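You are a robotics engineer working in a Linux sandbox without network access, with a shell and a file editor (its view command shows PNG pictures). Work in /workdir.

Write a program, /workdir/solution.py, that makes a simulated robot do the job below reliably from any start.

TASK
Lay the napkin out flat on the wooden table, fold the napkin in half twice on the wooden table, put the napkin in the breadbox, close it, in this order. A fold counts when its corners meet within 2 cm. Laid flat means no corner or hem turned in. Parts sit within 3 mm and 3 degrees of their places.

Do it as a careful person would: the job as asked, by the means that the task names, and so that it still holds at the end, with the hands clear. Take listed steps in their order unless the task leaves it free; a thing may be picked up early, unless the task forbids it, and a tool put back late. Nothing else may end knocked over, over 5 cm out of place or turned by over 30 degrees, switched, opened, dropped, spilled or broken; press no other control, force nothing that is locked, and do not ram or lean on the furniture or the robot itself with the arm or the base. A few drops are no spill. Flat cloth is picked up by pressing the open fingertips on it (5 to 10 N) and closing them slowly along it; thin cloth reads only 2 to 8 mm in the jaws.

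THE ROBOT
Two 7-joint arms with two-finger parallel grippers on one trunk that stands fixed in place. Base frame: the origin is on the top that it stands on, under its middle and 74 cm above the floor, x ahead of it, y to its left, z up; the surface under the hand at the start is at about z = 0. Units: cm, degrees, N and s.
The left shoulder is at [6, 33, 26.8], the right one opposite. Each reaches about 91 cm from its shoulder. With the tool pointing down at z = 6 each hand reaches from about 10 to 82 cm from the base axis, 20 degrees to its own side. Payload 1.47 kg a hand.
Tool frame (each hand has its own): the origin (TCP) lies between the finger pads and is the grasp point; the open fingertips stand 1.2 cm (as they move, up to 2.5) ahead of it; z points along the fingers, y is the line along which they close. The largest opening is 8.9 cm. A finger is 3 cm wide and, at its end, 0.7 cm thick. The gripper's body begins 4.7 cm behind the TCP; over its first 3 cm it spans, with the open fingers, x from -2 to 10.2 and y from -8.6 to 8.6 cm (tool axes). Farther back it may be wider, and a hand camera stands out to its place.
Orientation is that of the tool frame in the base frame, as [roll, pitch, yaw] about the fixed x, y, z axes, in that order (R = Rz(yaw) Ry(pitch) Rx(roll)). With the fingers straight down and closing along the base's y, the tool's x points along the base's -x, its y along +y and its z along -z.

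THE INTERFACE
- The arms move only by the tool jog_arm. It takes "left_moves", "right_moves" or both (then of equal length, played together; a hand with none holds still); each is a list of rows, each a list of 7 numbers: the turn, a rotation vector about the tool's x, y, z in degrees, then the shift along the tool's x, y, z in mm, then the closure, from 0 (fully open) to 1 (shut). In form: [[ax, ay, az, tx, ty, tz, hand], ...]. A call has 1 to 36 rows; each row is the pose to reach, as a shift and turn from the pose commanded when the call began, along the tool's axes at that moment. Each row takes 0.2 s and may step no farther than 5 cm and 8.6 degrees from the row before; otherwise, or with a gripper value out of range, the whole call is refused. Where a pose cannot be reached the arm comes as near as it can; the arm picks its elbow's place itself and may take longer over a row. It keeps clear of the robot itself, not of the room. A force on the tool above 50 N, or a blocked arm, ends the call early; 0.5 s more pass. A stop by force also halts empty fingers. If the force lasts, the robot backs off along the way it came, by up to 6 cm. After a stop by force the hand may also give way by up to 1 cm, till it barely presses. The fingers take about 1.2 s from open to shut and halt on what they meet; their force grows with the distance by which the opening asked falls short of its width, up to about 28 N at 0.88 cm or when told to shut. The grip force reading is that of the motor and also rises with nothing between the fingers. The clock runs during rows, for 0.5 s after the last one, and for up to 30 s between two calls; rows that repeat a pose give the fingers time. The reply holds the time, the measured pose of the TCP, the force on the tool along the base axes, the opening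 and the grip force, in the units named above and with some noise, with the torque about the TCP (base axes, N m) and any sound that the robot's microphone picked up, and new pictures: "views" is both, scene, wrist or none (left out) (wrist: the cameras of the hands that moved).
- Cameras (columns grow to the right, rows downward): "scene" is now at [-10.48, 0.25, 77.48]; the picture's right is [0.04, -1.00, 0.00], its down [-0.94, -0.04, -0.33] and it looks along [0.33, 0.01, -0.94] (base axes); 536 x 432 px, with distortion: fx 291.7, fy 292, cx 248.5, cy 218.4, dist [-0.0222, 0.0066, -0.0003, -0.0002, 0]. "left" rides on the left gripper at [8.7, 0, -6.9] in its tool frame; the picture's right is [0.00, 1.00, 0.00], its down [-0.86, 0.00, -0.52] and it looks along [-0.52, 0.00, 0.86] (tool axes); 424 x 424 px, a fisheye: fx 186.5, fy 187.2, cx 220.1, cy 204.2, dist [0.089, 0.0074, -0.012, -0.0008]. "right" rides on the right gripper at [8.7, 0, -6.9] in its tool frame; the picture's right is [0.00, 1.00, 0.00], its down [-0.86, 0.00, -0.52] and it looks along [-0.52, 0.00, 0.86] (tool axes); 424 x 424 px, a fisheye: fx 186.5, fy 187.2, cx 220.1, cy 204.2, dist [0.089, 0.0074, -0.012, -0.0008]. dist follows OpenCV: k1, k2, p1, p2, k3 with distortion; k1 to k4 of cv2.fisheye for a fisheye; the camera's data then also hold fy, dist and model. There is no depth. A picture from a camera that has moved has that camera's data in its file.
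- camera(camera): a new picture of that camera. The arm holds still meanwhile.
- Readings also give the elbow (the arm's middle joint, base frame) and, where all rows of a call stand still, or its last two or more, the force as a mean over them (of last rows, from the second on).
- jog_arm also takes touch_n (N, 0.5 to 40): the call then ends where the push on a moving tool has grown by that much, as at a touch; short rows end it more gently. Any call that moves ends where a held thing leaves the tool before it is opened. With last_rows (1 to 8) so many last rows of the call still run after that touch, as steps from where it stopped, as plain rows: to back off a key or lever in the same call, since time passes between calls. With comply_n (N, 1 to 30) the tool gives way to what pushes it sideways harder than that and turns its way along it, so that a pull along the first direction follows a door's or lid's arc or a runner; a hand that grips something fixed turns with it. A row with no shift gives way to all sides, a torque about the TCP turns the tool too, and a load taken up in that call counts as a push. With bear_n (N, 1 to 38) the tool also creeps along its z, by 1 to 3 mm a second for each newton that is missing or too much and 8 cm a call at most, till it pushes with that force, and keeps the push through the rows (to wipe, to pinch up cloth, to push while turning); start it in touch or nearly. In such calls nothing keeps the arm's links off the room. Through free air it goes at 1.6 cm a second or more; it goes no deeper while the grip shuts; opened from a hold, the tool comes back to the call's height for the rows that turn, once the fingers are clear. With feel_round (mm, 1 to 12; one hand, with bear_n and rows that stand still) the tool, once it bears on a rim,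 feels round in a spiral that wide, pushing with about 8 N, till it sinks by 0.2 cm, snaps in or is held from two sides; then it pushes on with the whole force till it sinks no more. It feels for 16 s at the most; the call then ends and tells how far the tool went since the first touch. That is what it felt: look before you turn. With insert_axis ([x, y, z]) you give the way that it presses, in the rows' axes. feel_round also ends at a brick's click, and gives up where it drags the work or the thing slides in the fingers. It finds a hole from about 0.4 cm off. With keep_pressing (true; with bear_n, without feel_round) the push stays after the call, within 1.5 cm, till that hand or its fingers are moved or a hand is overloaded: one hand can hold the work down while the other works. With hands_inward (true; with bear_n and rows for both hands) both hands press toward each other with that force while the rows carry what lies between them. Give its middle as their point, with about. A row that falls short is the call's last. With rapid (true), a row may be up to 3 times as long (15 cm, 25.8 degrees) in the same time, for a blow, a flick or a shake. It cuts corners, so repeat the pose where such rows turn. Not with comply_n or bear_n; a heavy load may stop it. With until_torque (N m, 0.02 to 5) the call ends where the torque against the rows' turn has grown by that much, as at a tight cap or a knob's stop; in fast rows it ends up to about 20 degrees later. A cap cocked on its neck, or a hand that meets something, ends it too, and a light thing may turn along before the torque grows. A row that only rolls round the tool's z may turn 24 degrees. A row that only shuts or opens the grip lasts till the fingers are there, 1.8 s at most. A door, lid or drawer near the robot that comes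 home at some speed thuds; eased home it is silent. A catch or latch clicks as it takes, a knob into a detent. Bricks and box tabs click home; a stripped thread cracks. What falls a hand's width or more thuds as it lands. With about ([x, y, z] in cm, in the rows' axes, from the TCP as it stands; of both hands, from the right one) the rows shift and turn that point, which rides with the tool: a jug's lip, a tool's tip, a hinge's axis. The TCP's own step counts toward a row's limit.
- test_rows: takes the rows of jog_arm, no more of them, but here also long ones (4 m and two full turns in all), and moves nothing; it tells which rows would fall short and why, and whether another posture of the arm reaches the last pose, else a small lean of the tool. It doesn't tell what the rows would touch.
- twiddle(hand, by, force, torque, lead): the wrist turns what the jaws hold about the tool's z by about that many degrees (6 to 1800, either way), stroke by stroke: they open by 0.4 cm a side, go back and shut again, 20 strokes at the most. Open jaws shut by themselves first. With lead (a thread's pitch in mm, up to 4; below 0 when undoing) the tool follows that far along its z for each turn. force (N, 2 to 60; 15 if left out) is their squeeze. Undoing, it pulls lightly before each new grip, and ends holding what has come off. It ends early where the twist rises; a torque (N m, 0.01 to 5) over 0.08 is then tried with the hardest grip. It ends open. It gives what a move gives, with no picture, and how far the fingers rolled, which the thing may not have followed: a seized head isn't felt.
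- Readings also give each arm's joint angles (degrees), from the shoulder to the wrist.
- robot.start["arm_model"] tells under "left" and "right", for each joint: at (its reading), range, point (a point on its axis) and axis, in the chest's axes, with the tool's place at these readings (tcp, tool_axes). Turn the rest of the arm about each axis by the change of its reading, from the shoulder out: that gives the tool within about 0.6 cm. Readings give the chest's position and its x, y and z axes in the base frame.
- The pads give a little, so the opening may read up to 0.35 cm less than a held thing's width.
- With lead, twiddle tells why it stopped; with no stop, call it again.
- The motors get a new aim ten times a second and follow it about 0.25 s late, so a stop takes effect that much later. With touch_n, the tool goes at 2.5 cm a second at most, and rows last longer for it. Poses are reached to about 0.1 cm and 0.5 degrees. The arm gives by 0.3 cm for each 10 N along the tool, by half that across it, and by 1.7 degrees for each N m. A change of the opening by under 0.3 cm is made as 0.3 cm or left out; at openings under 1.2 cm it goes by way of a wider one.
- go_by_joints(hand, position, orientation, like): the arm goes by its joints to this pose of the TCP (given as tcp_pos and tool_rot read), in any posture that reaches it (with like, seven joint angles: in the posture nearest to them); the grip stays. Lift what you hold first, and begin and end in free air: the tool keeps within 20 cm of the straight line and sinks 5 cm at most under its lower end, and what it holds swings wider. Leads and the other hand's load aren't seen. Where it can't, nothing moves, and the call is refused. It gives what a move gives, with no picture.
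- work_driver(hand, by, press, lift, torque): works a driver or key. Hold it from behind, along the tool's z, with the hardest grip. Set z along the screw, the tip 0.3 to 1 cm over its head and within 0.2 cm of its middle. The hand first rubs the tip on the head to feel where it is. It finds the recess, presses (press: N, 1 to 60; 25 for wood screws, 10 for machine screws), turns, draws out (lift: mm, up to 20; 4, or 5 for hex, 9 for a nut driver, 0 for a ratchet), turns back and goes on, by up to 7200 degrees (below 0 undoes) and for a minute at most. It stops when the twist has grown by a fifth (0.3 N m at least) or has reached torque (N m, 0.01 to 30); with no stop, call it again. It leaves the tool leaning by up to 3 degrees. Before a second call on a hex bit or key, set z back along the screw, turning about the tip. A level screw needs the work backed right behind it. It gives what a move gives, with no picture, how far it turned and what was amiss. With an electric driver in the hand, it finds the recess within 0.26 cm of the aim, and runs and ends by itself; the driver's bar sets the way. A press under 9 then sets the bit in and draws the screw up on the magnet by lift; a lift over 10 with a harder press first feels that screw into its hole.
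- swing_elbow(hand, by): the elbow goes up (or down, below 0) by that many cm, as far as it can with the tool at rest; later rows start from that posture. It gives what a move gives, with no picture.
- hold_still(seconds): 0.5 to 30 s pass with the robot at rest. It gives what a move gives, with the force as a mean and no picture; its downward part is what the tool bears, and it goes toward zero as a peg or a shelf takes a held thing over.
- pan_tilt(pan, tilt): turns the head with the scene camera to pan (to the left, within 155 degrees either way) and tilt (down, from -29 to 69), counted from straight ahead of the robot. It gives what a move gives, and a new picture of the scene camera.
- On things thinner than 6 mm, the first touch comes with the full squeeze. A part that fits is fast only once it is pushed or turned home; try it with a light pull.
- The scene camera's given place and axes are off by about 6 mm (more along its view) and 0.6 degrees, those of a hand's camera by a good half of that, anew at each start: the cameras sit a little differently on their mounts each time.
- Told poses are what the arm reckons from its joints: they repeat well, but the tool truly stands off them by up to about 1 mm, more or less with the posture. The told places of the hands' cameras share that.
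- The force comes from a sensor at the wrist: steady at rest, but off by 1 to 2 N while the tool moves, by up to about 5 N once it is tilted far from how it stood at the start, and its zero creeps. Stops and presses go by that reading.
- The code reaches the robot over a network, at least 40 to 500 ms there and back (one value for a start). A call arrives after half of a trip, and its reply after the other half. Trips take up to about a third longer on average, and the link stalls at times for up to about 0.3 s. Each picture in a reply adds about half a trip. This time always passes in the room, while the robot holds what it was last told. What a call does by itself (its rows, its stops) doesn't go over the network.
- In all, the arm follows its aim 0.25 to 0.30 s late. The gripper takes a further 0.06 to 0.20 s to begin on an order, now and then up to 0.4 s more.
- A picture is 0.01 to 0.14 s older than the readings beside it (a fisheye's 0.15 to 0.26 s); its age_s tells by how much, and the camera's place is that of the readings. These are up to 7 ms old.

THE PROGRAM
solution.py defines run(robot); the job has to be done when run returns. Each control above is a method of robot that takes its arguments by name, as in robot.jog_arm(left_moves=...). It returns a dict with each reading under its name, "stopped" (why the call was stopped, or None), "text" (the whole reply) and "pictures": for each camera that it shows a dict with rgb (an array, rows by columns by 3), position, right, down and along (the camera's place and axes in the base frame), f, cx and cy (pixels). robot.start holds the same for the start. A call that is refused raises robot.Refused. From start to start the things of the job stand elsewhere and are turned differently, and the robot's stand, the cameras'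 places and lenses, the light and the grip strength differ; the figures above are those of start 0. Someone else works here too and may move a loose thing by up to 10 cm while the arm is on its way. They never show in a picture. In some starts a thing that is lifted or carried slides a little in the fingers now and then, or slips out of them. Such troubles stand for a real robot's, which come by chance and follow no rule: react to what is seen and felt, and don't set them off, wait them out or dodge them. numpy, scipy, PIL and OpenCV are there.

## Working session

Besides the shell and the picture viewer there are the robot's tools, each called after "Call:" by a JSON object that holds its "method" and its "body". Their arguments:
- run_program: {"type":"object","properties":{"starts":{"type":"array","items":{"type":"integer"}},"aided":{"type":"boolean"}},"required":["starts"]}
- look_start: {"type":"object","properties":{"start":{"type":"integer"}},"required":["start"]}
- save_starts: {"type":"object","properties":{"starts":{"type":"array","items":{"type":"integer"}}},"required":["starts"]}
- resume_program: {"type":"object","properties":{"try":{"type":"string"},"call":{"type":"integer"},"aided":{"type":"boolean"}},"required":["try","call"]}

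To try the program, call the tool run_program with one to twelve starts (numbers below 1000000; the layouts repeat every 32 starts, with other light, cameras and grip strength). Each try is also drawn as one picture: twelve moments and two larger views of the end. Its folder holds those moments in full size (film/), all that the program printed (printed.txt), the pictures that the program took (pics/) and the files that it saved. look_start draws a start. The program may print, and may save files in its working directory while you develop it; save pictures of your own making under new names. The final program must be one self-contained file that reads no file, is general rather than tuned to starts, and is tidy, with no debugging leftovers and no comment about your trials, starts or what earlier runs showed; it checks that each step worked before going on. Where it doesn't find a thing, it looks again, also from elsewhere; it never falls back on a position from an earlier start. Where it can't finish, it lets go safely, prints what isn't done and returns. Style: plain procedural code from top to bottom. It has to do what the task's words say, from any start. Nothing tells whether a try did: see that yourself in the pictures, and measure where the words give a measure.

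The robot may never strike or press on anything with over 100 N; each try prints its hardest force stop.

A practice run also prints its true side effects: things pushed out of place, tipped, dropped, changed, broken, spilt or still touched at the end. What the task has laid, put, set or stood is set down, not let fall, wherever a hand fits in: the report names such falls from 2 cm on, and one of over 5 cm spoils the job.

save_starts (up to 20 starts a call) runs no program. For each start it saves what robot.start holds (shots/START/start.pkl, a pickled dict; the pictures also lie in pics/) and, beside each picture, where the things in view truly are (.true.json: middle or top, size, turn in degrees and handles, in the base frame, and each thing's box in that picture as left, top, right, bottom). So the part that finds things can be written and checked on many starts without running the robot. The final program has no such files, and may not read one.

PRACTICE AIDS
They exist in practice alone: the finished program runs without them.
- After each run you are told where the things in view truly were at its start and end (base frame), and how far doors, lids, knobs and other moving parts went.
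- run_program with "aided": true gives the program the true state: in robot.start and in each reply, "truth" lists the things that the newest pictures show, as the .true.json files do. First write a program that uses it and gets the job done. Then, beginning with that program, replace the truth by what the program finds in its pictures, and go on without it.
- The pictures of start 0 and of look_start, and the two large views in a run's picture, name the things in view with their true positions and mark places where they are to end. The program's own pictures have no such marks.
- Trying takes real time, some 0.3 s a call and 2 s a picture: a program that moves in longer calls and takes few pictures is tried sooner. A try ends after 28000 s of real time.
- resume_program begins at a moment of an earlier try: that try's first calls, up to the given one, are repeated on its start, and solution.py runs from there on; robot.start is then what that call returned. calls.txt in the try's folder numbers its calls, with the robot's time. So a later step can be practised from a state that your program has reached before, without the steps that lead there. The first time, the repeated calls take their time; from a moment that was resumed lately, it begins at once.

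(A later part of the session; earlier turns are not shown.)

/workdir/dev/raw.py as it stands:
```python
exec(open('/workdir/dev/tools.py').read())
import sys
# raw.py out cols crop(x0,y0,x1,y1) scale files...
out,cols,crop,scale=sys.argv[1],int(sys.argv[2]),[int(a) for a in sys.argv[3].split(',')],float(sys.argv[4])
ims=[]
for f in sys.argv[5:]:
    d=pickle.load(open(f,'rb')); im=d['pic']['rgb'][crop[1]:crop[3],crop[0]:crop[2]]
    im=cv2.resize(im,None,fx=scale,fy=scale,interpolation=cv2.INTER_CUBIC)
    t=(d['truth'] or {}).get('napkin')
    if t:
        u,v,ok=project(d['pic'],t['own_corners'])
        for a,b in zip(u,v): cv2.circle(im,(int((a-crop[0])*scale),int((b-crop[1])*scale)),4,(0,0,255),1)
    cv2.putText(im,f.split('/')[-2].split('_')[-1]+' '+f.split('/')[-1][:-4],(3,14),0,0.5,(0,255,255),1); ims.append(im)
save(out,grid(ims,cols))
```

Call:
{"method": "run_program", "body": {"starts": [0,1,4,5,7,9,13,16,22,25,28,29], "aided": true}}

```text
start 0: the program ran to its end; ended at 81 s after 50 calls; force stops 0; side effects: none; picture: runs/013_start0/film.png
truly, at the start (base frame, cm): napkin middle [7.6, 58.5, 1.8], its own corners [[5.6, 62.8, 0.1], [13.8, 66.0, 1.2], [14.9, 55.0, 0.4], [-1.5, 51.3, 0.1]], 27% lying open; wooden table top [15.3, 16.0, 0.0], turned -90.0 degrees; breadbox inside top [38.3, -14.0, 0.6], turned 90.0 degrees; breadbox lid middle [39.3, 58.0, 2.1], turned 90.0 degrees; breadbox middle [38.3, -14.0, 2.5], turned 90.0 degrees
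truly, at the end (base frame, cm): napkin middle [7.6, 58.5, 1.8], its own corners [[5.6, 62.8, 0.1], [13.8, 66.0, 1.2], [14.9, 55.0, 0.4], [-1.5, 51.3, 0.1]], 27% lying open; wooden table top [15.3, 16.0, 0.0], turned -90.0 degrees; breadbox lid middle [38.8, -14.0, 6.8], turned 90.0 degrees; breadbox middle [38.3, -14.0, 2.5], turned 90.0 degrees

start 1: the program ran to its end; ended at 72 s after 50 calls; force stops 0; side effects: none; picture: runs/013_start1/film.png
truly, at the start (base frame, cm): napkin middle [13.9, 54.2, 1.9], its own corners [[11.4, 57.4, 0.1], [19.8, 62.3, 1.0], [26.4, 51.9, 0.1], [7.9, 45.8, 0.1]], 25% lying open; wooden table top [20.3, 16.0, 0.0], turned -90.0 degrees; breadbox inside top [43.3, -14.0, 0.6], turned 90.0 degrees; breadbox lid middle [46.6, 62.4, 2.1], turned 98.0 degrees; breadbox middle [43.3, -14.0, 2.5], turned 90.0 degrees
truly, at the end (base frame, cm): napkin middle [13.9, 54.2, 1.9], its own corners [[11.4, 57.4, 0.1], [19.8, 62.3, 1.0], [26.4, 51.9, 0.1], [7.9, 45.8, 0.1]], 25% lying open; wooden table top [20.3, 16.0, 0.0], turned -90.0 degrees; breadbox lid middle [43.5, -14.1, 7.1], turned 83.0 degrees; breadbox middle [43.3, -14.0, 2.5], turned 90.0 degrees

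start 4: the program ran to its end; ended at 67 s after 50 calls; force stops 0; side effects: none; picture: runs/013_start4/film.png
truly, at the start (base frame, cm): napkin middle [8.4, 54.2, 1.7], its own corners [[5.7, 57.1, 0.1], [11.8, 63.3, 0.7], [17.2, 51.3, 2.3], [5.7, 42.7, 0.1]], 21% lying open; wooden table top [15.3, 16.0, 0.0], turned -90.0 degrees; breadbox inside top [38.3, -14.0, 0.6], turned 90.0 degrees; breadbox lid middle [41.4, 55.1, 2.1], turned -177.0 degrees; breadbox middle [38.3, -14.0, 2.5], turned 90.0 degrees
truly, at the end (base frame, cm): napkin middle [8.4, 54.2, 1.7], its own corners [[5.7, 57.1, 0.1], [11.8, 63.3, 0.7], [17.2, 51.3, 2.3], [5.7, 42.7, 0.1]], 21% lying open; wooden table top [15.3, 16.0, 0.0], turned -90.0 degrees; breadbox lid middle [38.4, -14.1, 6.5], turned -180.0 degrees; breadbox middle [38.3, -14.0, 2.5], turned 90.0 degrees

start 5: the program ran to its end; ended at 73 s after 50 calls; force stops 0; side effects: none; picture: runs/013_start5/film.png
truly, at the start (base frame, cm): napkin middle [9.7, 52.8, 1.9], its own corners [[7.3, 55.7, 0.1], [13.7, 60.5, 0.5], [23.7, 47.2, 0.1], [2.5, 43.6, 0.1]], 29% lying open; wooden table top [15.3, 11.0, 0.0], turned -90.0 degrees; breadbox inside top [38.3, -19.0, 0.6], turned 90.0 degrees; breadbox lid middle [41.5, 59.4, 2.1], turned 0.0 degrees; breadbox middle [38.3, -19.0, 2.5], turned 90.0 degrees
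truly, at the end (base frame, cm): napkin middle [9.7, 52.8, 1.9], its own corners [[7.3, 55.7, 0.1], [13.7, 60.5, 0.5], [23.7, 47.2, 0.1], [2.5, 43.6, 0.1]], 29% lying open; wooden table top [15.3, 11.0, 0.0], turned -90.0 degrees; breadbox inside top [38.3, -19.1, 0.6], turned 90.0 degrees; breadbox lid middle [37.9, 4.4, 4.2], turned -1.0 degrees; breadbox middle [38.3, -19.1, 2.5], turned 90.0 degrees

start 7: the program ran to its end; ended at 81 s after 50 calls; force stops 0; side effects: none; picture: runs/013_start7/film.png
truly, at the start (base frame, cm): napkin middle [13.2, 55.5, 2.0], its own corners [[10.0, 58.5, 0.1], [17.7, 64.1, 0.6], [24.0, 53.2, 0.1], [2.6, 47.1, 0.1]], 27% lying open; wooden table top [20.3, 16.0, 0.0], turned -90.0 degrees; breadbox inside top [43.3, -14.0, 0.6], turned 90.0 degrees; breadbox lid middle [45.2, 66.3, 2.1], turned -89.0 degrees; breadbox middle [43.3, -14.0, 2.5], turned 90.0 degrees
truly, at the end (base frame, cm): napkin middle [13.2, 55.5, 2.0], its own corners [[10.0, 58.5, 0.1], [17.7, 64.1, 0.6], [24.0, 53.2, 0.1], [2.6, 47.1, 0.1]], 27% lying open; wooden table top [20.3, 16.0, 0.0], turned -90.0 degrees; breadbox inside top [43.3, -14.0, 0.6], turned 90.0 degrees; breadbox lid middle [43.7, 27.6, 2.1], turned -90.0 degrees; breadbox middle [43.3, -14.0, 2.5], turned 90.0 degrees

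start 9: the program ran to its end; ended at 88 s after 50 calls; force stops 0; side effects: none; picture: runs/013_start9/film.png
truly, at the start (base frame, cm): napkin middle [13.8, 55.3, 1.7], its own corners [[9.7, 58.4, 0.1], [17.1, 64.4, 0.9], [26.8, 53.3, 0.1], [7.8, 44.9, 0.1]], 30% lying open; wooden table top [20.3, 11.0, 0.0], turned -90.0 degrees; breadbox inside top [43.3, -19.0, 0.6], turned 90.0 degrees; breadbox lid middle [44.3, 53.0, 2.1], turned 90.0 degrees; breadbox middle [43.3, -19.0, 2.5], turned 90.0 degrees
truly, at the end (base frame, cm): napkin middle [13.8, 55.3, 1.7], its own corners [[9.7, 58.4, 0.1], [17.1, 64.4, 0.9], [26.8, 53.3, 0.1], [7.8, 44.9, 0.1]], 30% lying open; wooden table top [20.3, 11.0, 0.0], turned -90.0 degrees; breadbox lid middle [43.7, -19.0, 6.8], turned 90.0 degrees; breadbox middle [43.4, -19.0, 2.5], turned 90.0 degrees

start 13: the program ran to its end; ended at 74 s after 50 calls; force stops 0; side effects: none; picture: runs/013_start13/film.png
truly, at the start (base frame, cm): napkin middle [14.5, 60.0, 2.0], its own corners [[11.3, 63.0, 0.1], [18.8, 68.9, 0.1], [21.8, 60.1, 0.1], [8.9, 51.7, 0.1]], 22% lying open; wooden table top [20.3, 16.0, 0.0], turned -90.0 degrees; breadbox inside top [43.3, -14.0, 0.6], turned 90.0 degrees; breadbox lid middle [44.3, 58.0, 2.1], turned 90.0 degrees; breadbox middle [43.3, -14.0, 2.5], turned 90.0 degrees
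truly, at the end (base frame, cm): napkin middle [14.5, 60.0, 2.0], its own corners [[11.3, 63.0, 0.1], [18.8, 68.9, 0.1], [21.8, 60.1, 0.1], [8.9, 51.7, 0.1]], 22% lying open; wooden table top [20.3, 16.0, 0.0], turned -90.0 degrees; breadbox inside top [43.3, -14.0, 0.6], turned 90.0 degrees; breadbox lid middle [50.2, 63.8, 2.1], turned 90.0 degrees; breadbox middle [43.3, -14.0, 2.5], turned 90.0 degrees

start 16: the program ran to its end; ended at 83 s after 50 calls; force stops 0; side effects: none; picture: runs/013_start16/film.png
truly, at the start (base frame, cm): napkin middle [7.5, 61.0, 2.0], its own corners [[4.6, 64.9, 0.1], [14.2, 67.1, 0.9], [21.3, 54.9, 0.1], [-0.9, 55.6, 0.1]], 26% lying open; wooden table top [15.3, 21.0, 0.0], turned -90.0 degrees; breadbox inside top [38.3, -9.0, 0.6], turned 90.0 degrees; breadbox lid middle [39.3, 63.0, 2.1], turned 90.0 degrees; breadbox middle [38.3, -9.0, 2.5], turned 90.0 degrees
truly, at the end (base frame, cm): napkin middle [7.5, 61.0, 2.0], its own corners [[4.6, 64.9, 0.1], [14.2, 67.1, 0.9], [21.3, 54.9, 0.1], [-0.9, 55.6, 0.1]], 26% lying open; wooden table top [15.3, 21.0, 0.0], turned -90.0 degrees; breadbox lid middle [38.7, -9.0, 6.8], turned 90.0 degrees; breadbox middle [38.3, -9.0, 2.5], turned 90.0 degrees

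start 22: the program ran to its end; ended at 74 s after 50 calls; force stops 0; side effects: none; picture: runs/013_start22/film.png
truly, at the start (base frame, cm): napkin middle [18.7, 63.4, 1.8], its own corners [[16.2, 66.3, 0.1], [23.5, 71.9, 0.6], [27.0, 60.1, 0.1], [12.8, 53.8, 0.1]], 20% lying open; wooden table top [20.3, 21.0, 0.0], turned -90.0 degrees; breadbox inside top [43.3, -9.0, 0.6], turned 90.0 degrees; breadbox lid middle [46.3, 63.5, 2.1], turned 2.0 degrees; breadbox middle [43.3, -9.0, 2.5], turned 90.0 degrees
truly, at the end (base frame, cm): napkin middle [18.7, 63.4, 1.8], its own corners [[16.2, 66.3, 0.1], [23.5, 71.9, 0.6], [27.0, 60.1, 0.1], [12.8, 53.8, 0.1]], 20% lying open; wooden table top [20.3, 21.0, 0.0], turned -90.0 degrees; breadbox lid middle [43.7, -9.0, 6.8], turned 0.0 degrees; breadbox middle [43.3, -9.0, 2.5], turned 90.0 degrees

start 25: the program ran to its end; ended at 76 s after 50 calls; force stops 0; side effects: none; picture: runs/013_start25/film.png
truly, at the start (base frame, cm): napkin middle [13.1, 50.2, 2.2], its own corners [[7.1, 54.4, 0.1], [17.5, 59.3, 0.1], [19.2, 45.6, 0.1], [6.6, 42.9, 0.1]], 20% lying open; wooden table top [20.3, 11.0, 0.0], turned -90.0 degrees; breadbox inside top [43.3, -19.0, 0.6], turned 90.0 degrees; breadbox lid middle [44.3, 53.0, 2.1], turned 90.0 degrees; breadbox middle [43.3, -19.0, 2.5], turned 90.0 degrees
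truly, at the end (base frame, cm): napkin middle [13.1, 50.2, 2.2], its own corners [[7.1, 54.4, 0.1], [17.5, 59.3, 0.1], [19.2, 45.6, 0.1], [6.6, 42.9, 0.1]], 20% lying open; wooden table top [20.3, 11.0, 0.0], turned -90.0 degrees; breadbox inside top [43.3, -19.0, 0.6], turned 90.0 degrees; breadbox lid middle [44.3, 53.1, 2.1], turned 90.0 degrees; breadbox middle [43.3, -19.0, 2.5], turned 90.0 degrees

start 28: the program ran to its end; ended at 77 s after 50 calls; force stops 0; side effects: none; picture: runs/013_start28/film.png
truly, at the start (base frame, cm): napkin middle [18.7, 58.4, 1.8], its own corners [[16.2, 61.3, 0.1], [23.4, 66.9, 0.6], [27.0, 55.1, 0.1], [12.8, 48.8, 0.1]], 20% lying open; wooden table top [20.3, 16.0, 0.0], turned -90.0 degrees; breadbox inside top [43.3, -14.0, 0.6], turned 90.0 degrees; breadbox lid middle [46.2, 50.1, 2.1], turned 178.0 degrees; breadbox middle [43.3, -14.0, 2.5], turned 90.0 degrees
truly, at the end (base frame, cm): napkin middle [18.7, 58.4, 1.8], its own corners [[16.2, 61.3, 0.1], [23.4, 66.9, 0.6], [27.0, 55.1, 0.1], [12.8, 48.8, 0.1]], 20% lying open; wooden table top [20.3, 16.0, 0.0], turned -90.0 degrees; breadbox lid middle [43.7, -13.9, 6.8], turned 180.0 degrees; breadbox middle [43.3, -14.0, 2.5], turned 90.0 degrees

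start 29: the program ran to its end; ended at 78 s after 50 calls; force stops 0; side effects: none; picture: runs/013_start29/film.png
truly, at the start (base frame, cm): napkin middle [9.3, 53.4, 2.0], its own corners [[7.5, 56.3, 0.1], [13.5, 61.5, 1.0], [18.1, 50.1, 0.1], [2.9, 43.3, 0.1]], 22% lying open; wooden table top [15.3, 11.0, 0.0], turned -90.0 degrees; breadbox inside top [38.3, -19.0, 0.6], turned 90.0 degrees; breadbox lid middle [40.3, 46.5, 2.1], turned 90.0 degrees; breadbox middle [38.3, -19.0, 2.5], turned 90.0 degrees
truly, at the end (base frame, cm): napkin middle [9.3, 53.4, 2.0], its own corners [[7.5, 56.3, 0.1], [13.5, 61.5, 1.0], [18.1, 50.1, 0.1], [2.9, 43.3, 0.1]], 22% lying open; wooden table top [15.3, 11.0, 0.0], turned -90.0 degrees; breadbox lid middle [38.7, -19.1, 6.8], turned 90.0 degrees; breadbox middle [38.3, -19.0, 2.5], turned 90.0 degrees
```

```bash
cd /workdir; cut -c1-170 runs/013_start0/log.txt | grep -v "^left_\|^right_\|^chest\|^head"; grep -h "stopped\|refused\|SHORT" runs/013*/log.txt | cut -c1-150 | sort | uniq -c;  python3 dev/raw.py /tmp/a.png 5 0,0,424,424 0.8 runs/013_start1/k*.pkl
```

```text
     breadbox [38.3, -14.0, 2.5] 90.0 0 [0.0, 5.0]
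     breadbox lid [39.3, 58.0, 2.1] 90.0 0 [0.0, 4.2]
[grip] call=25 t=43.7 real=-0
     left [39.3 58.   4.   0.   0.2 -0. ] force=[-0.8, 0.7, -0.5] grip_width=3.16 joint angles=[-35.8, 10.4, -1.0, 140.0, 0.2, 29.8, -36.9]
     breadbox lid [39.3, 58.0, 2.1] 90.0 0 [0.0, 4.2]
[carry] call=28 t=49.8 real=13
     left [38.3  6.  14.   0.1  0.  -0. ] force=[-0.6, 0.4, -3.4] grip_width=3.16 joint angles=[-11.9, -3.5, 51.6, 134.9, 3.7, 47.3, 37.2]
     breadbox lid [38.4, 6.0, 12.1] 90.0 0 [9.9, 14.3]
[touch [0, 0]] call=35 t=62.1 real=37
     left [ 38.3 -14.    8.4  -0.2  -0.2   0. ] force=[-0.5, 0.4, -3.0] grip_width=3.16 joint angles=[19.2, 36.9, 42.9, 101.6, -30.7, 53.7, 74.9]
time_s: 62.1
left joints allow a turn about the tool's z of: [270.0, -110.0]
stopped in row 6 (left hand): the force on the tool changed by as much as was asked; the commanded pose now lies on the row's line, as far along as the tool got
     breadbox lid [38.4, -14.0, 6.5] 90.0 0 [4.4, 8.6]
     breadbox [38.3, -14.0, 2.5] 90.0 0 [0.0, 5.0]
[touch [0.2, 0]] call=38 t=65.8 real=45
     left [ 38.4 -13.9   8.6   0.3   0.4  -0.1] force=[-0.1, 0.5, -3.3] grip_width=3.16 joint angles=[19.7, 36.5, 42.0, 101.2, -29.1, 54.1, 74.1]
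time_s: 65.8
left joints allow a turn about the tool's z of: [270.0, -120.0]
stopped in row 5 (left hand): the force on the tool changed by as much as was asked; the commanded pose now lies on the row's line, as far along as the tool got
     breadbox lid [38.5, -13.9, 6.7] 90.0 0 [4.6, 8.8]
     breadbox [38.3, -14.0, 2.5] 90.0 0 [0.0, 5.0]
[touch [0, 0.4]] call=41 t=69.7 real=54
     left [ 38.3 -13.7   8.7  -0.3  -0.4  -0.2] force=[-0.3, 0.1, -2.4] grip_width=3.16 joint angles=[20.4, 35.3, 41.0, 102.3, -28.8, 53.2, 73.7]
time_s: 69.7
left joints allow a turn about the tool's z of: [270.0, -120.0]
stopped in row 6 (left hand): the force on the tool changed by as much as was asked; the commanded pose now lies on the row's line, as far along as the tool got
     breadbox lid [38.4, -13.7, 6.8] 89.0 2 [4.4, 9.2]
     breadbox [38.3, -14.0, 2.5] 90.0 0 [0.0, 5.0]
[touch [0.7, 0.7]] call=44 t=73.2 real=61
     left [ 39.  -13.2   9.    0.2   0.3   0.3] force=[-0.2, 0.4, -2.3] grip_width=3.16 joint angles=[19.8, 34.7, 40.4, 102.3, -27.0, 53.0, 72.0]
time_s: 73.2
left joints allow a turn about the tool's z of: [270.0, -120.0]
stopped in row 4 (left hand): the force on the tool changed by as much as was asked; the commanded pose now lies on the row's line, as far along as the tool got
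     breadbox lid [39.0, -13.2, 7.1] 90.0 1 [4.6, 9.6]
     breadbox [38.3, -14.0, 2.5] 90.0 0 [0.0, 5.0]
     breadbox lid [38.8, -14.0, 6.8] 90.0 2 [4.4, 9.2]
     breadbox [38.3, -14.0, 2.5] 90.0 0 [0.0, 5.0]
      1    stopped: stopped in row 16 (left hand): the held thing left the tool; the commanded pose is now the measured one
      1    stopped: stopped in row 18 (left hand): the held thing left the tool; the commanded pose is now the measured one
      1    stopped: stopped in row 4 (left hand): the held thing left the tool; the commanded pose is now the measured one
      3    swing stopped stopped (right hand): the arm was blocked (forearm on something outside); the commanded pose is now the measured one
      4    swing stopped stopped (right hand): the arm was blocked; the commanded pose is now the measured one
      4 stopped in row 3 (left hand): the force on the tool changed by as much as was asked; the commanded pose now lies on the row's line, as far along as th
      9 stopped in row 4 (left hand): the force on the tool changed by as much as was asked; the commanded pose now lies on the row's line, as far along as th
     12 stopped in row 5 (left hand): the force on the tool changed by as much as was asked; the commanded pose now lies on the row's line, as far along as th
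      7 stopped in row 6 (left hand): the force on the tool changed by as much as was asked; the commanded pose now lies on the row's line, as far along as th
```

View /tmp/a.png

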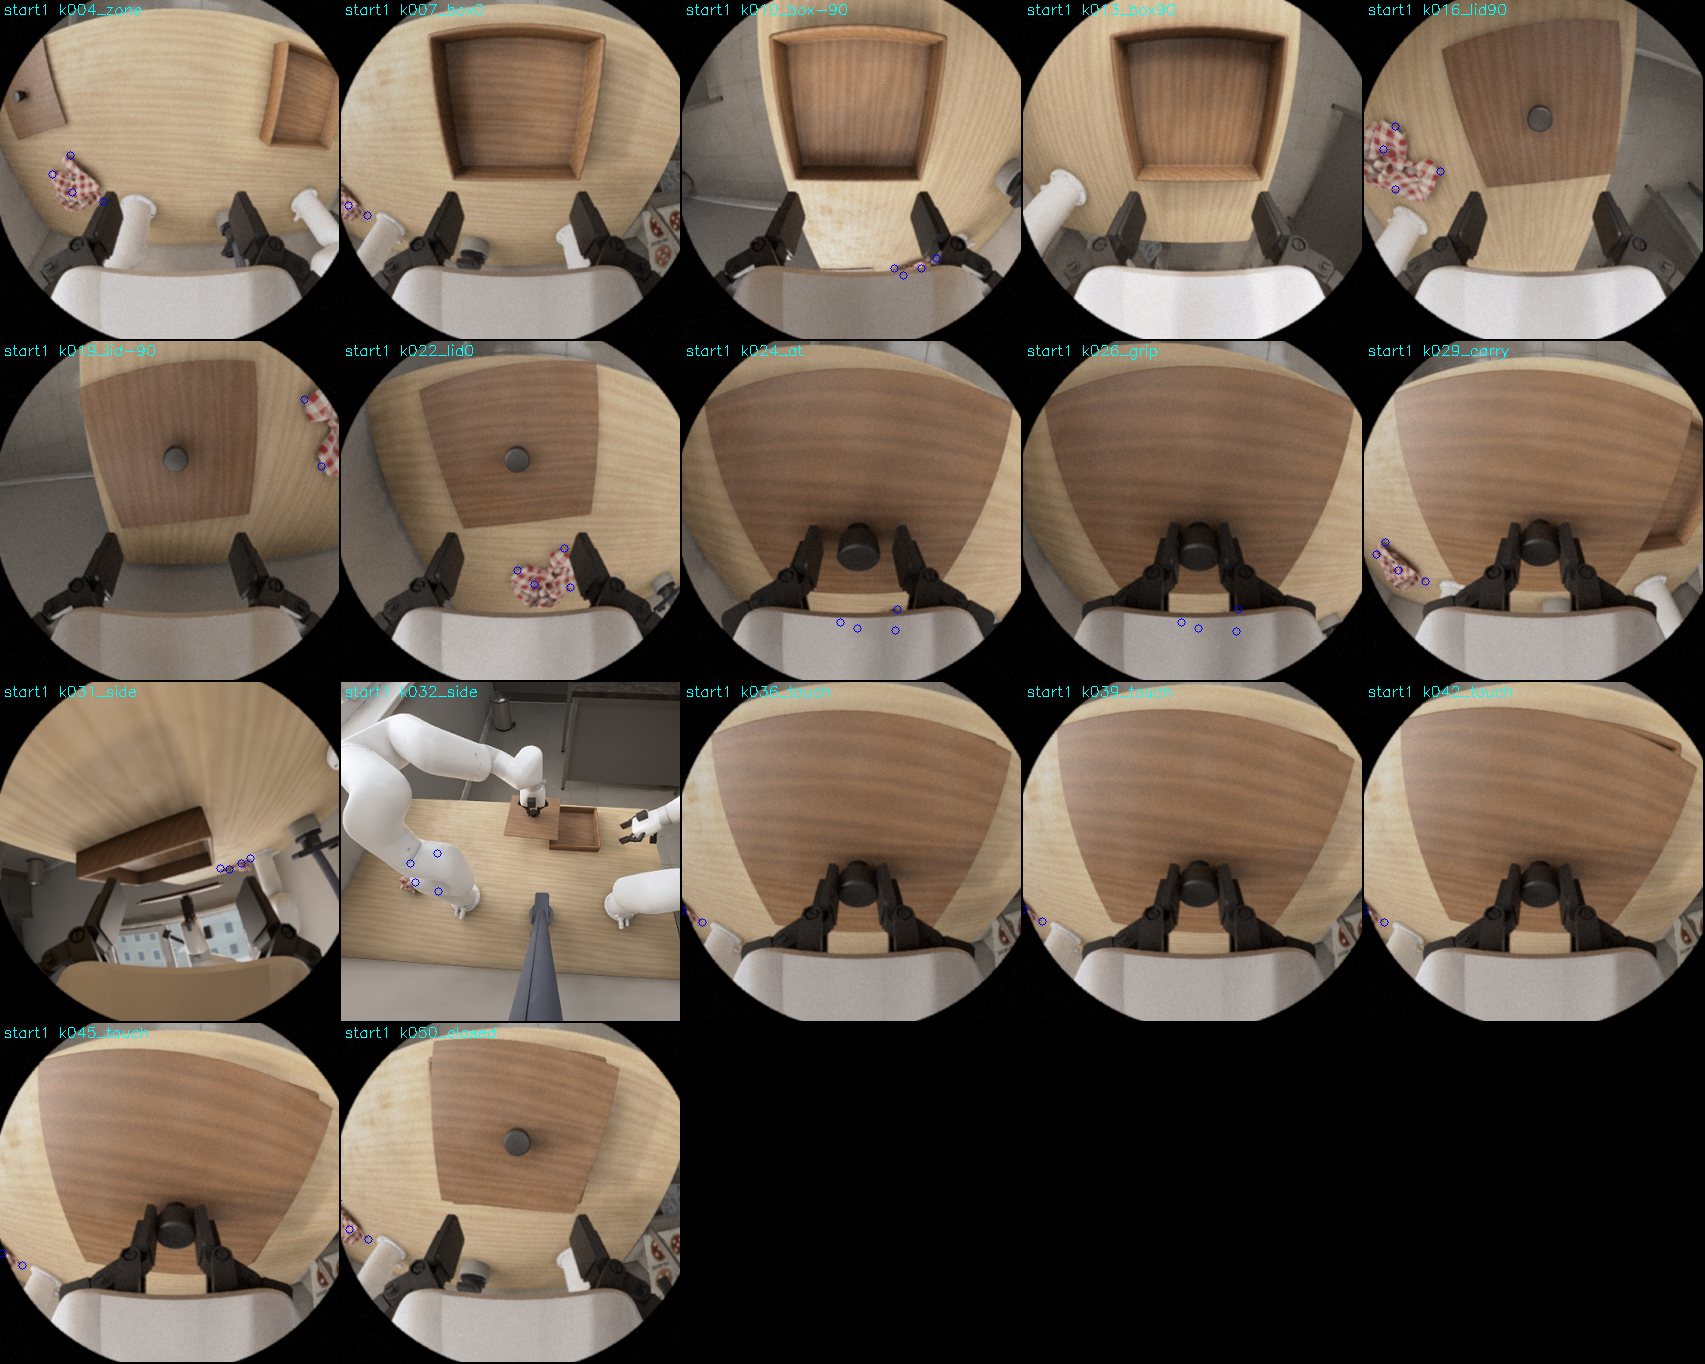

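```bash
cd /workdir; for s in 1 4 5 7 9 13 16 22 25 28 29; do echo "== $s"; grep -v "^left_\|^right_\|^chest\|^head\|^time\|joints allow\|^stopped in row\|breadbox \[" runs/013_start$s/log.txt | sed 's/joint angles.*//; s/real=.*//; s/; the commanded.*//' | head -16 | tr '\n' '|' | sed 's/  */ /g' | cut -c1-900; echo; done; python3 dev/raw.py /tmp/a.png 6 0,0,424,424 0.7 runs/013_start{5,7,13}/k*_{lid90,lid-90,lid0,at,grip,carry}.pkl
```

```text
== 1
 breadbox lid [46.6, 62.4, 2.1] 98.0 0 [0.0, 4.2]|[grip] call=25 t=38.7 | left [46.6 62.4 4. 8.1 0. -0.1] force=[0.2, -0.4, 0.3] grip_width=3.16 | breadbox lid [46.6, 62.4, 2.1] 98.0 0 [0.0, 4.2]|[carry] call=28 t=44.3 | left [43.3 5.9 14.1 -0.2 0.1 -0. ] force=[0.0, 0.0, -2.7] grip_width=3.2 | breadbox lid [43.3, 5.9, 11.7] 87.0 0 [9.5, 13.9]| swing stopped stopped (right hand): the arm was blocked (forearm on something outside)|[touch [0, 0]] call=35 t=55.5 | left [ 43.4 -14. 9.5 -0.2 0.1 -0. ] force=[0.1, 0.1, -1.6] grip_width=3.2 |the right forearm leant on something, up to 22 N|stops so far: 1| breadbox lid [43.3, -14.0, 7.1] 87.0 0 [5.0, 9.2]|[touch [0.2, 0]] call=38 t=58.3 | left [ 43.5 -13.9 9.5 0.4 -0.3 -0.2] force=[0.2, 0.4, -1.9] grip_width=3.16 |the right forearm leant on something, up to 28 N|

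== 4
 breadbox lid [41.4, 55.1, 2.1] -177.0 0 [0.0, 4.2]|[grip] call=25 t=35.3 | left [41.4 55.1 4. 3.3 -0.1 -0.3] force=[-0.3, 0.3, 0.3] grip_width=3.15 | breadbox lid [41.3, 55.1, 2.1] -176.0 0 [0.0, 4.2]|[carry] call=28 t=40.5 | left [38.1 6.1 14.2 -0.1 -0.2 0.3] force=[0.0, -0.2, -3.1] grip_width=3.15 | breadbox lid [38.1, 6.1, 12.4] -180.0 1 [10.1, 14.6]|[touch [0, 0]] call=35 t=51.3 | left [ 38.2 -14. 8.4 -0.1 0. 0.1] force=[-1.0, -0.2, -1.0] grip_width=3.15 | breadbox lid [38.2, -14.0, 6.5] -180.0 0 [4.4, 8.6]|[touch [0.2, 0]] call=38 t=54.4 | left [ 38.5 -14. 8.5 -0.1 0.2 -0.1] force=[-0.1, 0.1, -2.9] grip_width=3.15 | breadbox lid [38.5, -14.0, 6.7] -180.0 0 [4.5, 8.8]|[touch [0, 0.4]] call=41 t=57.5 | left [ 38.4 -13.6 8.7 0. -0. -0.3] force=[-0.1, 0.1, -3.0] grip_width=3.15 | breadbox lid [38.3, -13.6, 6.9] -180.0 2 [4.5, 9.3]|

== 5
 breadbox lid [41.5, 59.4, 2.1] 0.0 0 [0.0, 4.2]|[grip] call=25 t=34.8 | left [41.4 59.5 4. 0.1 -0. 0. ] force=[-0.2, -0.1, 0.2] grip_width=3.16 | breadbox lid [41.5, 59.4, 2.1] 0.0 0 [0.0, 4.2]| stopped: stopped in row 18 (left hand): the held thing left the tool|[carry] call=28 t=40.2 | left [38.2 0.9 13.9 0. -0.1 -0.1] force=[0.1, 0.1, 0.1] grip_width=0.0 | breadbox lid [37.9, 4.4, 4.2] -1.0 11 [-0.2, 8.7]|[touch [0, 0]] call=35 t=52.4 | left [ 38.2 -19. 6. -0. -0.1 0. ] force=[-0.2, 0.1, 0.0] grip_width=0.0 | breadbox lid [37.9, 4.4, 4.2] -1.0 11 [-0.2, 8.7]|[touch [0.2, 0]] call=38 t=56.2 | left [ 38.5 -19.1 6.1 -0. -0.1 0.1] force=[0.0, 0.1, 0.2] grip_width=0.0 | breadbox lid [37.9, 4.4, 4.2] -1.0 11 [-0.2, 8.7]|[touch [0, 0.4]] call=41 t=60.4 | left [ 38.3 -18.6 5.9 -0. 0.2 -0.1] force=[-0.1, -0.1, 0.1] grip_width=0.0 |

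== 7
 breadbox lid [45.2, 66.3, 2.1] -89.0 0 [0.0, 4.2]|[grip] call=25 t=38.5 | left [45.2 66.2 4. 1.3 -0. 0.3] force=[0.0, 0.0, 0.3] grip_width=3.17 | breadbox lid [45.2, 66.2, 2.1] -89.0 0 [0.0, 4.2]| stopped: stopped in row 16 (left hand): the held thing left the tool|[carry] call=28 t=43.8 | left [43.6 19.2 13.9 0.1 0. -0.2] force=[0.0, -0.1, 0.3] grip_width=0.0 | breadbox lid [43.7, 27.6, 2.1] -90.0 0 [0.0, 4.2]| swing stopped stopped (right hand): the arm was blocked|[touch [0, 0]] call=35 t=58.0 | left [ 43.3 -14. 6. 0.1 0.1 0.2] force=[-0.1, -0.3, 0.1] grip_width=0.0 |stops so far: 1| breadbox lid [43.7, 27.6, 2.1] -90.0 0 [0.0, 4.2]|[touch [0.2, 0]] call=38 t=62.5 | left [ 43.5 -13.9 5.8 -0. 0.3 -0. ] force=[-0.2, -0.3, -0.2] grip_width=0.0 |stops so far: 1|

== 9
 breadbox lid [44.3, 53.0, 2.1] 90.0 0 [0.0, 4.2]|[grip] call=25 t=45.2 | left [44.2 53. 4.1 0.1 0.3 -0.1] force=[-0.3, -0.6, 0.7] grip_width=3.17 | breadbox lid [44.3, 53.1, 2.1] 90.0 0 [0.0, 4.2]|[carry] call=28 t=51.4 | left [43.2 1. 14. -0.4 -0.1 0.2] force=[-0.1, 0.3, -3.0] grip_width=3.17 | breadbox lid [43.3, 1.1, 12.0] 90.0 1 [9.8, 14.3]| swing stopped stopped (right hand): the arm was blocked (forearm on something outside)|[touch [0, 0]] call=35 t=66.0 | left [ 43.3 -18.9 8.4 0.2 -0.1 -0.3] force=[0.0, 0.4, -2.3] grip_width=3.17 |hardest press of base, trunk or arm so far: 44 N|stops so far: 1| breadbox lid [43.4, -18.9, 6.5] 90.0 0 [4.4, 8.6]|[touch [0.2, 0]] call=38 t=69.8 | left [ 43.4 -19. 8.7 -0. 0.2 -0.2] force=[-2.1, 0.9, -1.7] grip_width=3.17 |hardest press of base, trunk or arm so far: 44 N|

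== 13
 breadbox lid [44.3, 58.0, 2.1] 90.0 0 [0.0, 4.2]|[grip] call=25 t=37.2 | left [44.3 58. 4. -0.1 -0. -0.1] force=[-0.3, 0.3, 0.3] grip_width=0.0 | breadbox lid [50.2, 63.8, 2.1] 90.0 0 [0.0, 4.2]|[carry] call=28 t=42.5 | left [43.5 6. 14.2 0.3 -0.2 0.2] force=[-0.2, 0.4, 0.5] grip_width=0.0 | breadbox lid [50.2, 63.8, 2.1] 90.0 0 [0.0, 4.2]| swing stopped stopped (right hand): the arm was blocked|[touch [0, 0]] call=35 t=54.4 | left [ 43.3 -14. 6. 0.3 -0. 0. ] force=[-0.1, -0.4, 0.6] grip_width=0.0 |stops so far: 1| breadbox lid [50.2, 63.8, 2.1] 90.0 0 [0.0, 4.2]|[touch [0.2, 0]] call=38 t=58.2 | left [ 43.6 -13.9 6.1 -0.1 -0.1 0.1] force=[-0.2, -0.1, 0.3] grip_width=0.0 |stops so far: 1| breadbox lid [50.2, 63.8, 2.1] 90.0 0 [0.0, 4.2]|

== 16
 breadbox lid [39.3, 63.0, 2.1] 90.0 0 [0.0, 4.2]|[grip] call=25 t=43.3 | left [39.3 62.9 4. 0. 0.1 -0. ] force=[0.3, 0.3, 0.5] grip_width=3.16 | breadbox lid [39.3, 62.9, 2.1] 90.0 0 [0.0, 4.2]|[carry] call=28 t=49.6 | left [38.3 11.1 14.1 0. 0.1 0.1] force=[0.1, 0.3, -3.1] grip_width=3.16 | breadbox lid [38.3, 11.0, 12.2] 90.0 0 [10.0, 14.3]|[touch [0, 0]] call=35 t=62.7 | left [38.3 -9. 8.4 -0. 0.1 0. ] force=[0.0, 0.5, -2.4] grip_width=3.16 | breadbox lid [38.3, -9.0, 6.5] 90.0 0 [4.4, 8.6]|[touch [0.2, 0]] call=38 t=66.7 | left [38.4 -9. 8.4 -0. -0.3 -0. ] force=[0.2, 0.2, -3.0] grip_width=3.16 | breadbox lid [38.4, -9.0, 6.5] 90.0 0 [4.4, 8.6]|[touch [0, 0.4]] call=41 t=70.7 | left [38.4 -8.7 8.7 -0. 0.1 -0.4] force=[0.1, 0.3, -2.7] grip_width=3.16 | breadbox lid [38.3, -8.7, 6.8] 90.0 2 [4.4, 9.2]|

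== 22
 breadbox lid [46.3, 63.5, 2.1] 2.0 0 [0.0, 4.2]|[grip] call=25 t=38.9 | left [46.3 63.5 4. 2.2 0.3 0. ] force=[0.1, 0.4, 1.0] grip_width=3.17 | breadbox lid [46.3, 63.5, 2.1] 2.0 0 [0.0, 4.2]|[carry] call=28 t=44.4 | left [43.1 11. 14.1 -0.2 0. 0.4] force=[0.6, -0.3, -2.5] grip_width=3.17 | breadbox lid [43.1, 11.0, 12.2] 0.0 1 [9.9, 14.4]| swing stopped stopped (right hand): the arm was blocked (forearm on something outside)|[touch [0, 0]] call=35 t=57.8 | left [43.2 -9. 8.9 -0.2 -0.1 0. ] force=[0.1, 0.0, -2.4] grip_width=3.2 |hardest press of base, trunk or arm so far: 48 N|stops so far: 1| breadbox lid [43.3, -9.0, 6.5] -1.0 0 [4.4, 8.6]|[touch [0.2, 0]] call=38 t=60.9 | left [43.5 -9. 9.1 0.3 -0. 0. ] force=[-0.6, 0.4, -2.2] grip_width=3.2 |hardest press of base, trunk or arm so far: 48 N|

== 25
 breadbox lid [44.3, 53.0, 2.1] 90.0 0 [0.0, 4.2]|[grip] call=25 t=37.1 | left [44.3 53. 4. -0.1 0. 0.1] force=[-0.7, -1.0, 0.9] grip_width=3.15 | breadbox lid [44.3, 53.0, 2.1] 90.0 0 [0.0, 4.2]| stopped: stopped in row 4 (left hand): the held thing left the tool|[carry] call=28 t=39.8 | left [44.3 50.2 14. 0.4 0. -0.2] force=[0.3, -0.2, 0.3] grip_width=0.0 | breadbox lid [44.3, 53.1, 2.1] 90.0 0 [0.0, 4.2]| swing stopped stopped (right hand): the arm was blocked|[touch [0, 0]] call=35 t=53.9 | left [ 43.3 -19. 6. -0. -0.2 0.1] force=[-0.1, -0.1, 0.1] grip_width=0.0 |the right forearm leant on something, up to 4 N|stops so far: 1| breadbox lid [44.3, 53.1, 2.1] 90.0 0 [0.0, 4.2]|[touch [0.2, 0]] call=38 t=59.3 | left [ 43.5 -19. 5.9 0. 0.1 0.3] force=[-0.2, -0.4, 0.3] grip_width=0.0 |

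== 28
 breadbox lid [46.2, 50.1, 2.1] 178.0 0 [0.0, 4.2]|[grip] call=25 t=40.6 | left [46.2 50.1 4. -2.2 -0. -0.1] force=[-0.2, 0.4, 0.4] grip_width=3.15 | breadbox lid [46.2, 50.1, 2.1] 178.0 0 [0.0, 4.2]|[carry] call=28 t=46.2 | left [43.4 6. 14. 0.1 -0.1 0.4] force=[0.0, 0.5, -2.7] grip_width=3.18 | breadbox lid [43.5, 6.0, 11.6] -180.0 1 [9.3, 13.8]| swing stopped stopped (right hand): the arm was blocked|[touch [0, 0]] call=35 t=58.5 | left [ 43.3 -14. 9. 0.2 0.1 0.1] force=[0.1, 0.2, -1.8] grip_width=3.18 |the right forearm leant on something, up to 20 N|stops so far: 1| breadbox lid [43.4, -14.0, 6.5] -180.0 0 [4.4, 8.6]|[touch [0.2, 0]] call=38 t=62.6 | left [ 43.4 -14.1 9.1 -0.2 -0. -0.3] force=[-0.9, 0.8, -2.8] grip_width=3.18 |the right forearm leant on something, up to 18 N|

== 29
 breadbox lid [40.3, 46.5, 2.1] 90.0 0 [0.0, 4.2]|[grip] call=25 t=42.2 | left [40.3 46.4 4.1 -0.1 0.1 0.1] force=[0.0, 0.7, 0.1] grip_width=3.17 | breadbox lid [40.3, 46.4, 2.1] 90.0 0 [0.0, 4.2]|[carry] call=28 t=47.7 | left [38.5 1.1 14. -0.1 0.1 0.1] force=[-0.4, 0.3, -3.0] grip_width=3.17 | breadbox lid [38.5, 1.0, 12.1] 90.0 0 [10.0, 14.2]|[touch [0, 0]] call=35 t=59.3 | left [ 38.4 -19. 8.4 0.4 -0.2 -0. ] force=[-0.6, 0.5, -1.3] grip_width=3.17 | breadbox lid [38.4, -19.1, 6.5] 90.0 0 [4.4, 8.6]|[touch [0.2, 0]] call=38 t=62.9 | left [ 38.4 -19. 8.6 -0.1 0.4 -0. ] force=[-0.9, -0.1, -2.3] grip_width=3.17 | breadbox lid [38.5, -19.0, 6.7] 90.0 1 [4.4, 9.0]|[touch [0, 0.4]] call=41 t=66.5 | left [ 38.4 -18.6 8.7 -0.1 -0.3 -0.4] force=[-0.3, -0.2, -2.2] grip_width=3.17 | breadbox lid [38.4, -18.6, 6.8] 90.0 2 [4.4, 9.2]|
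```

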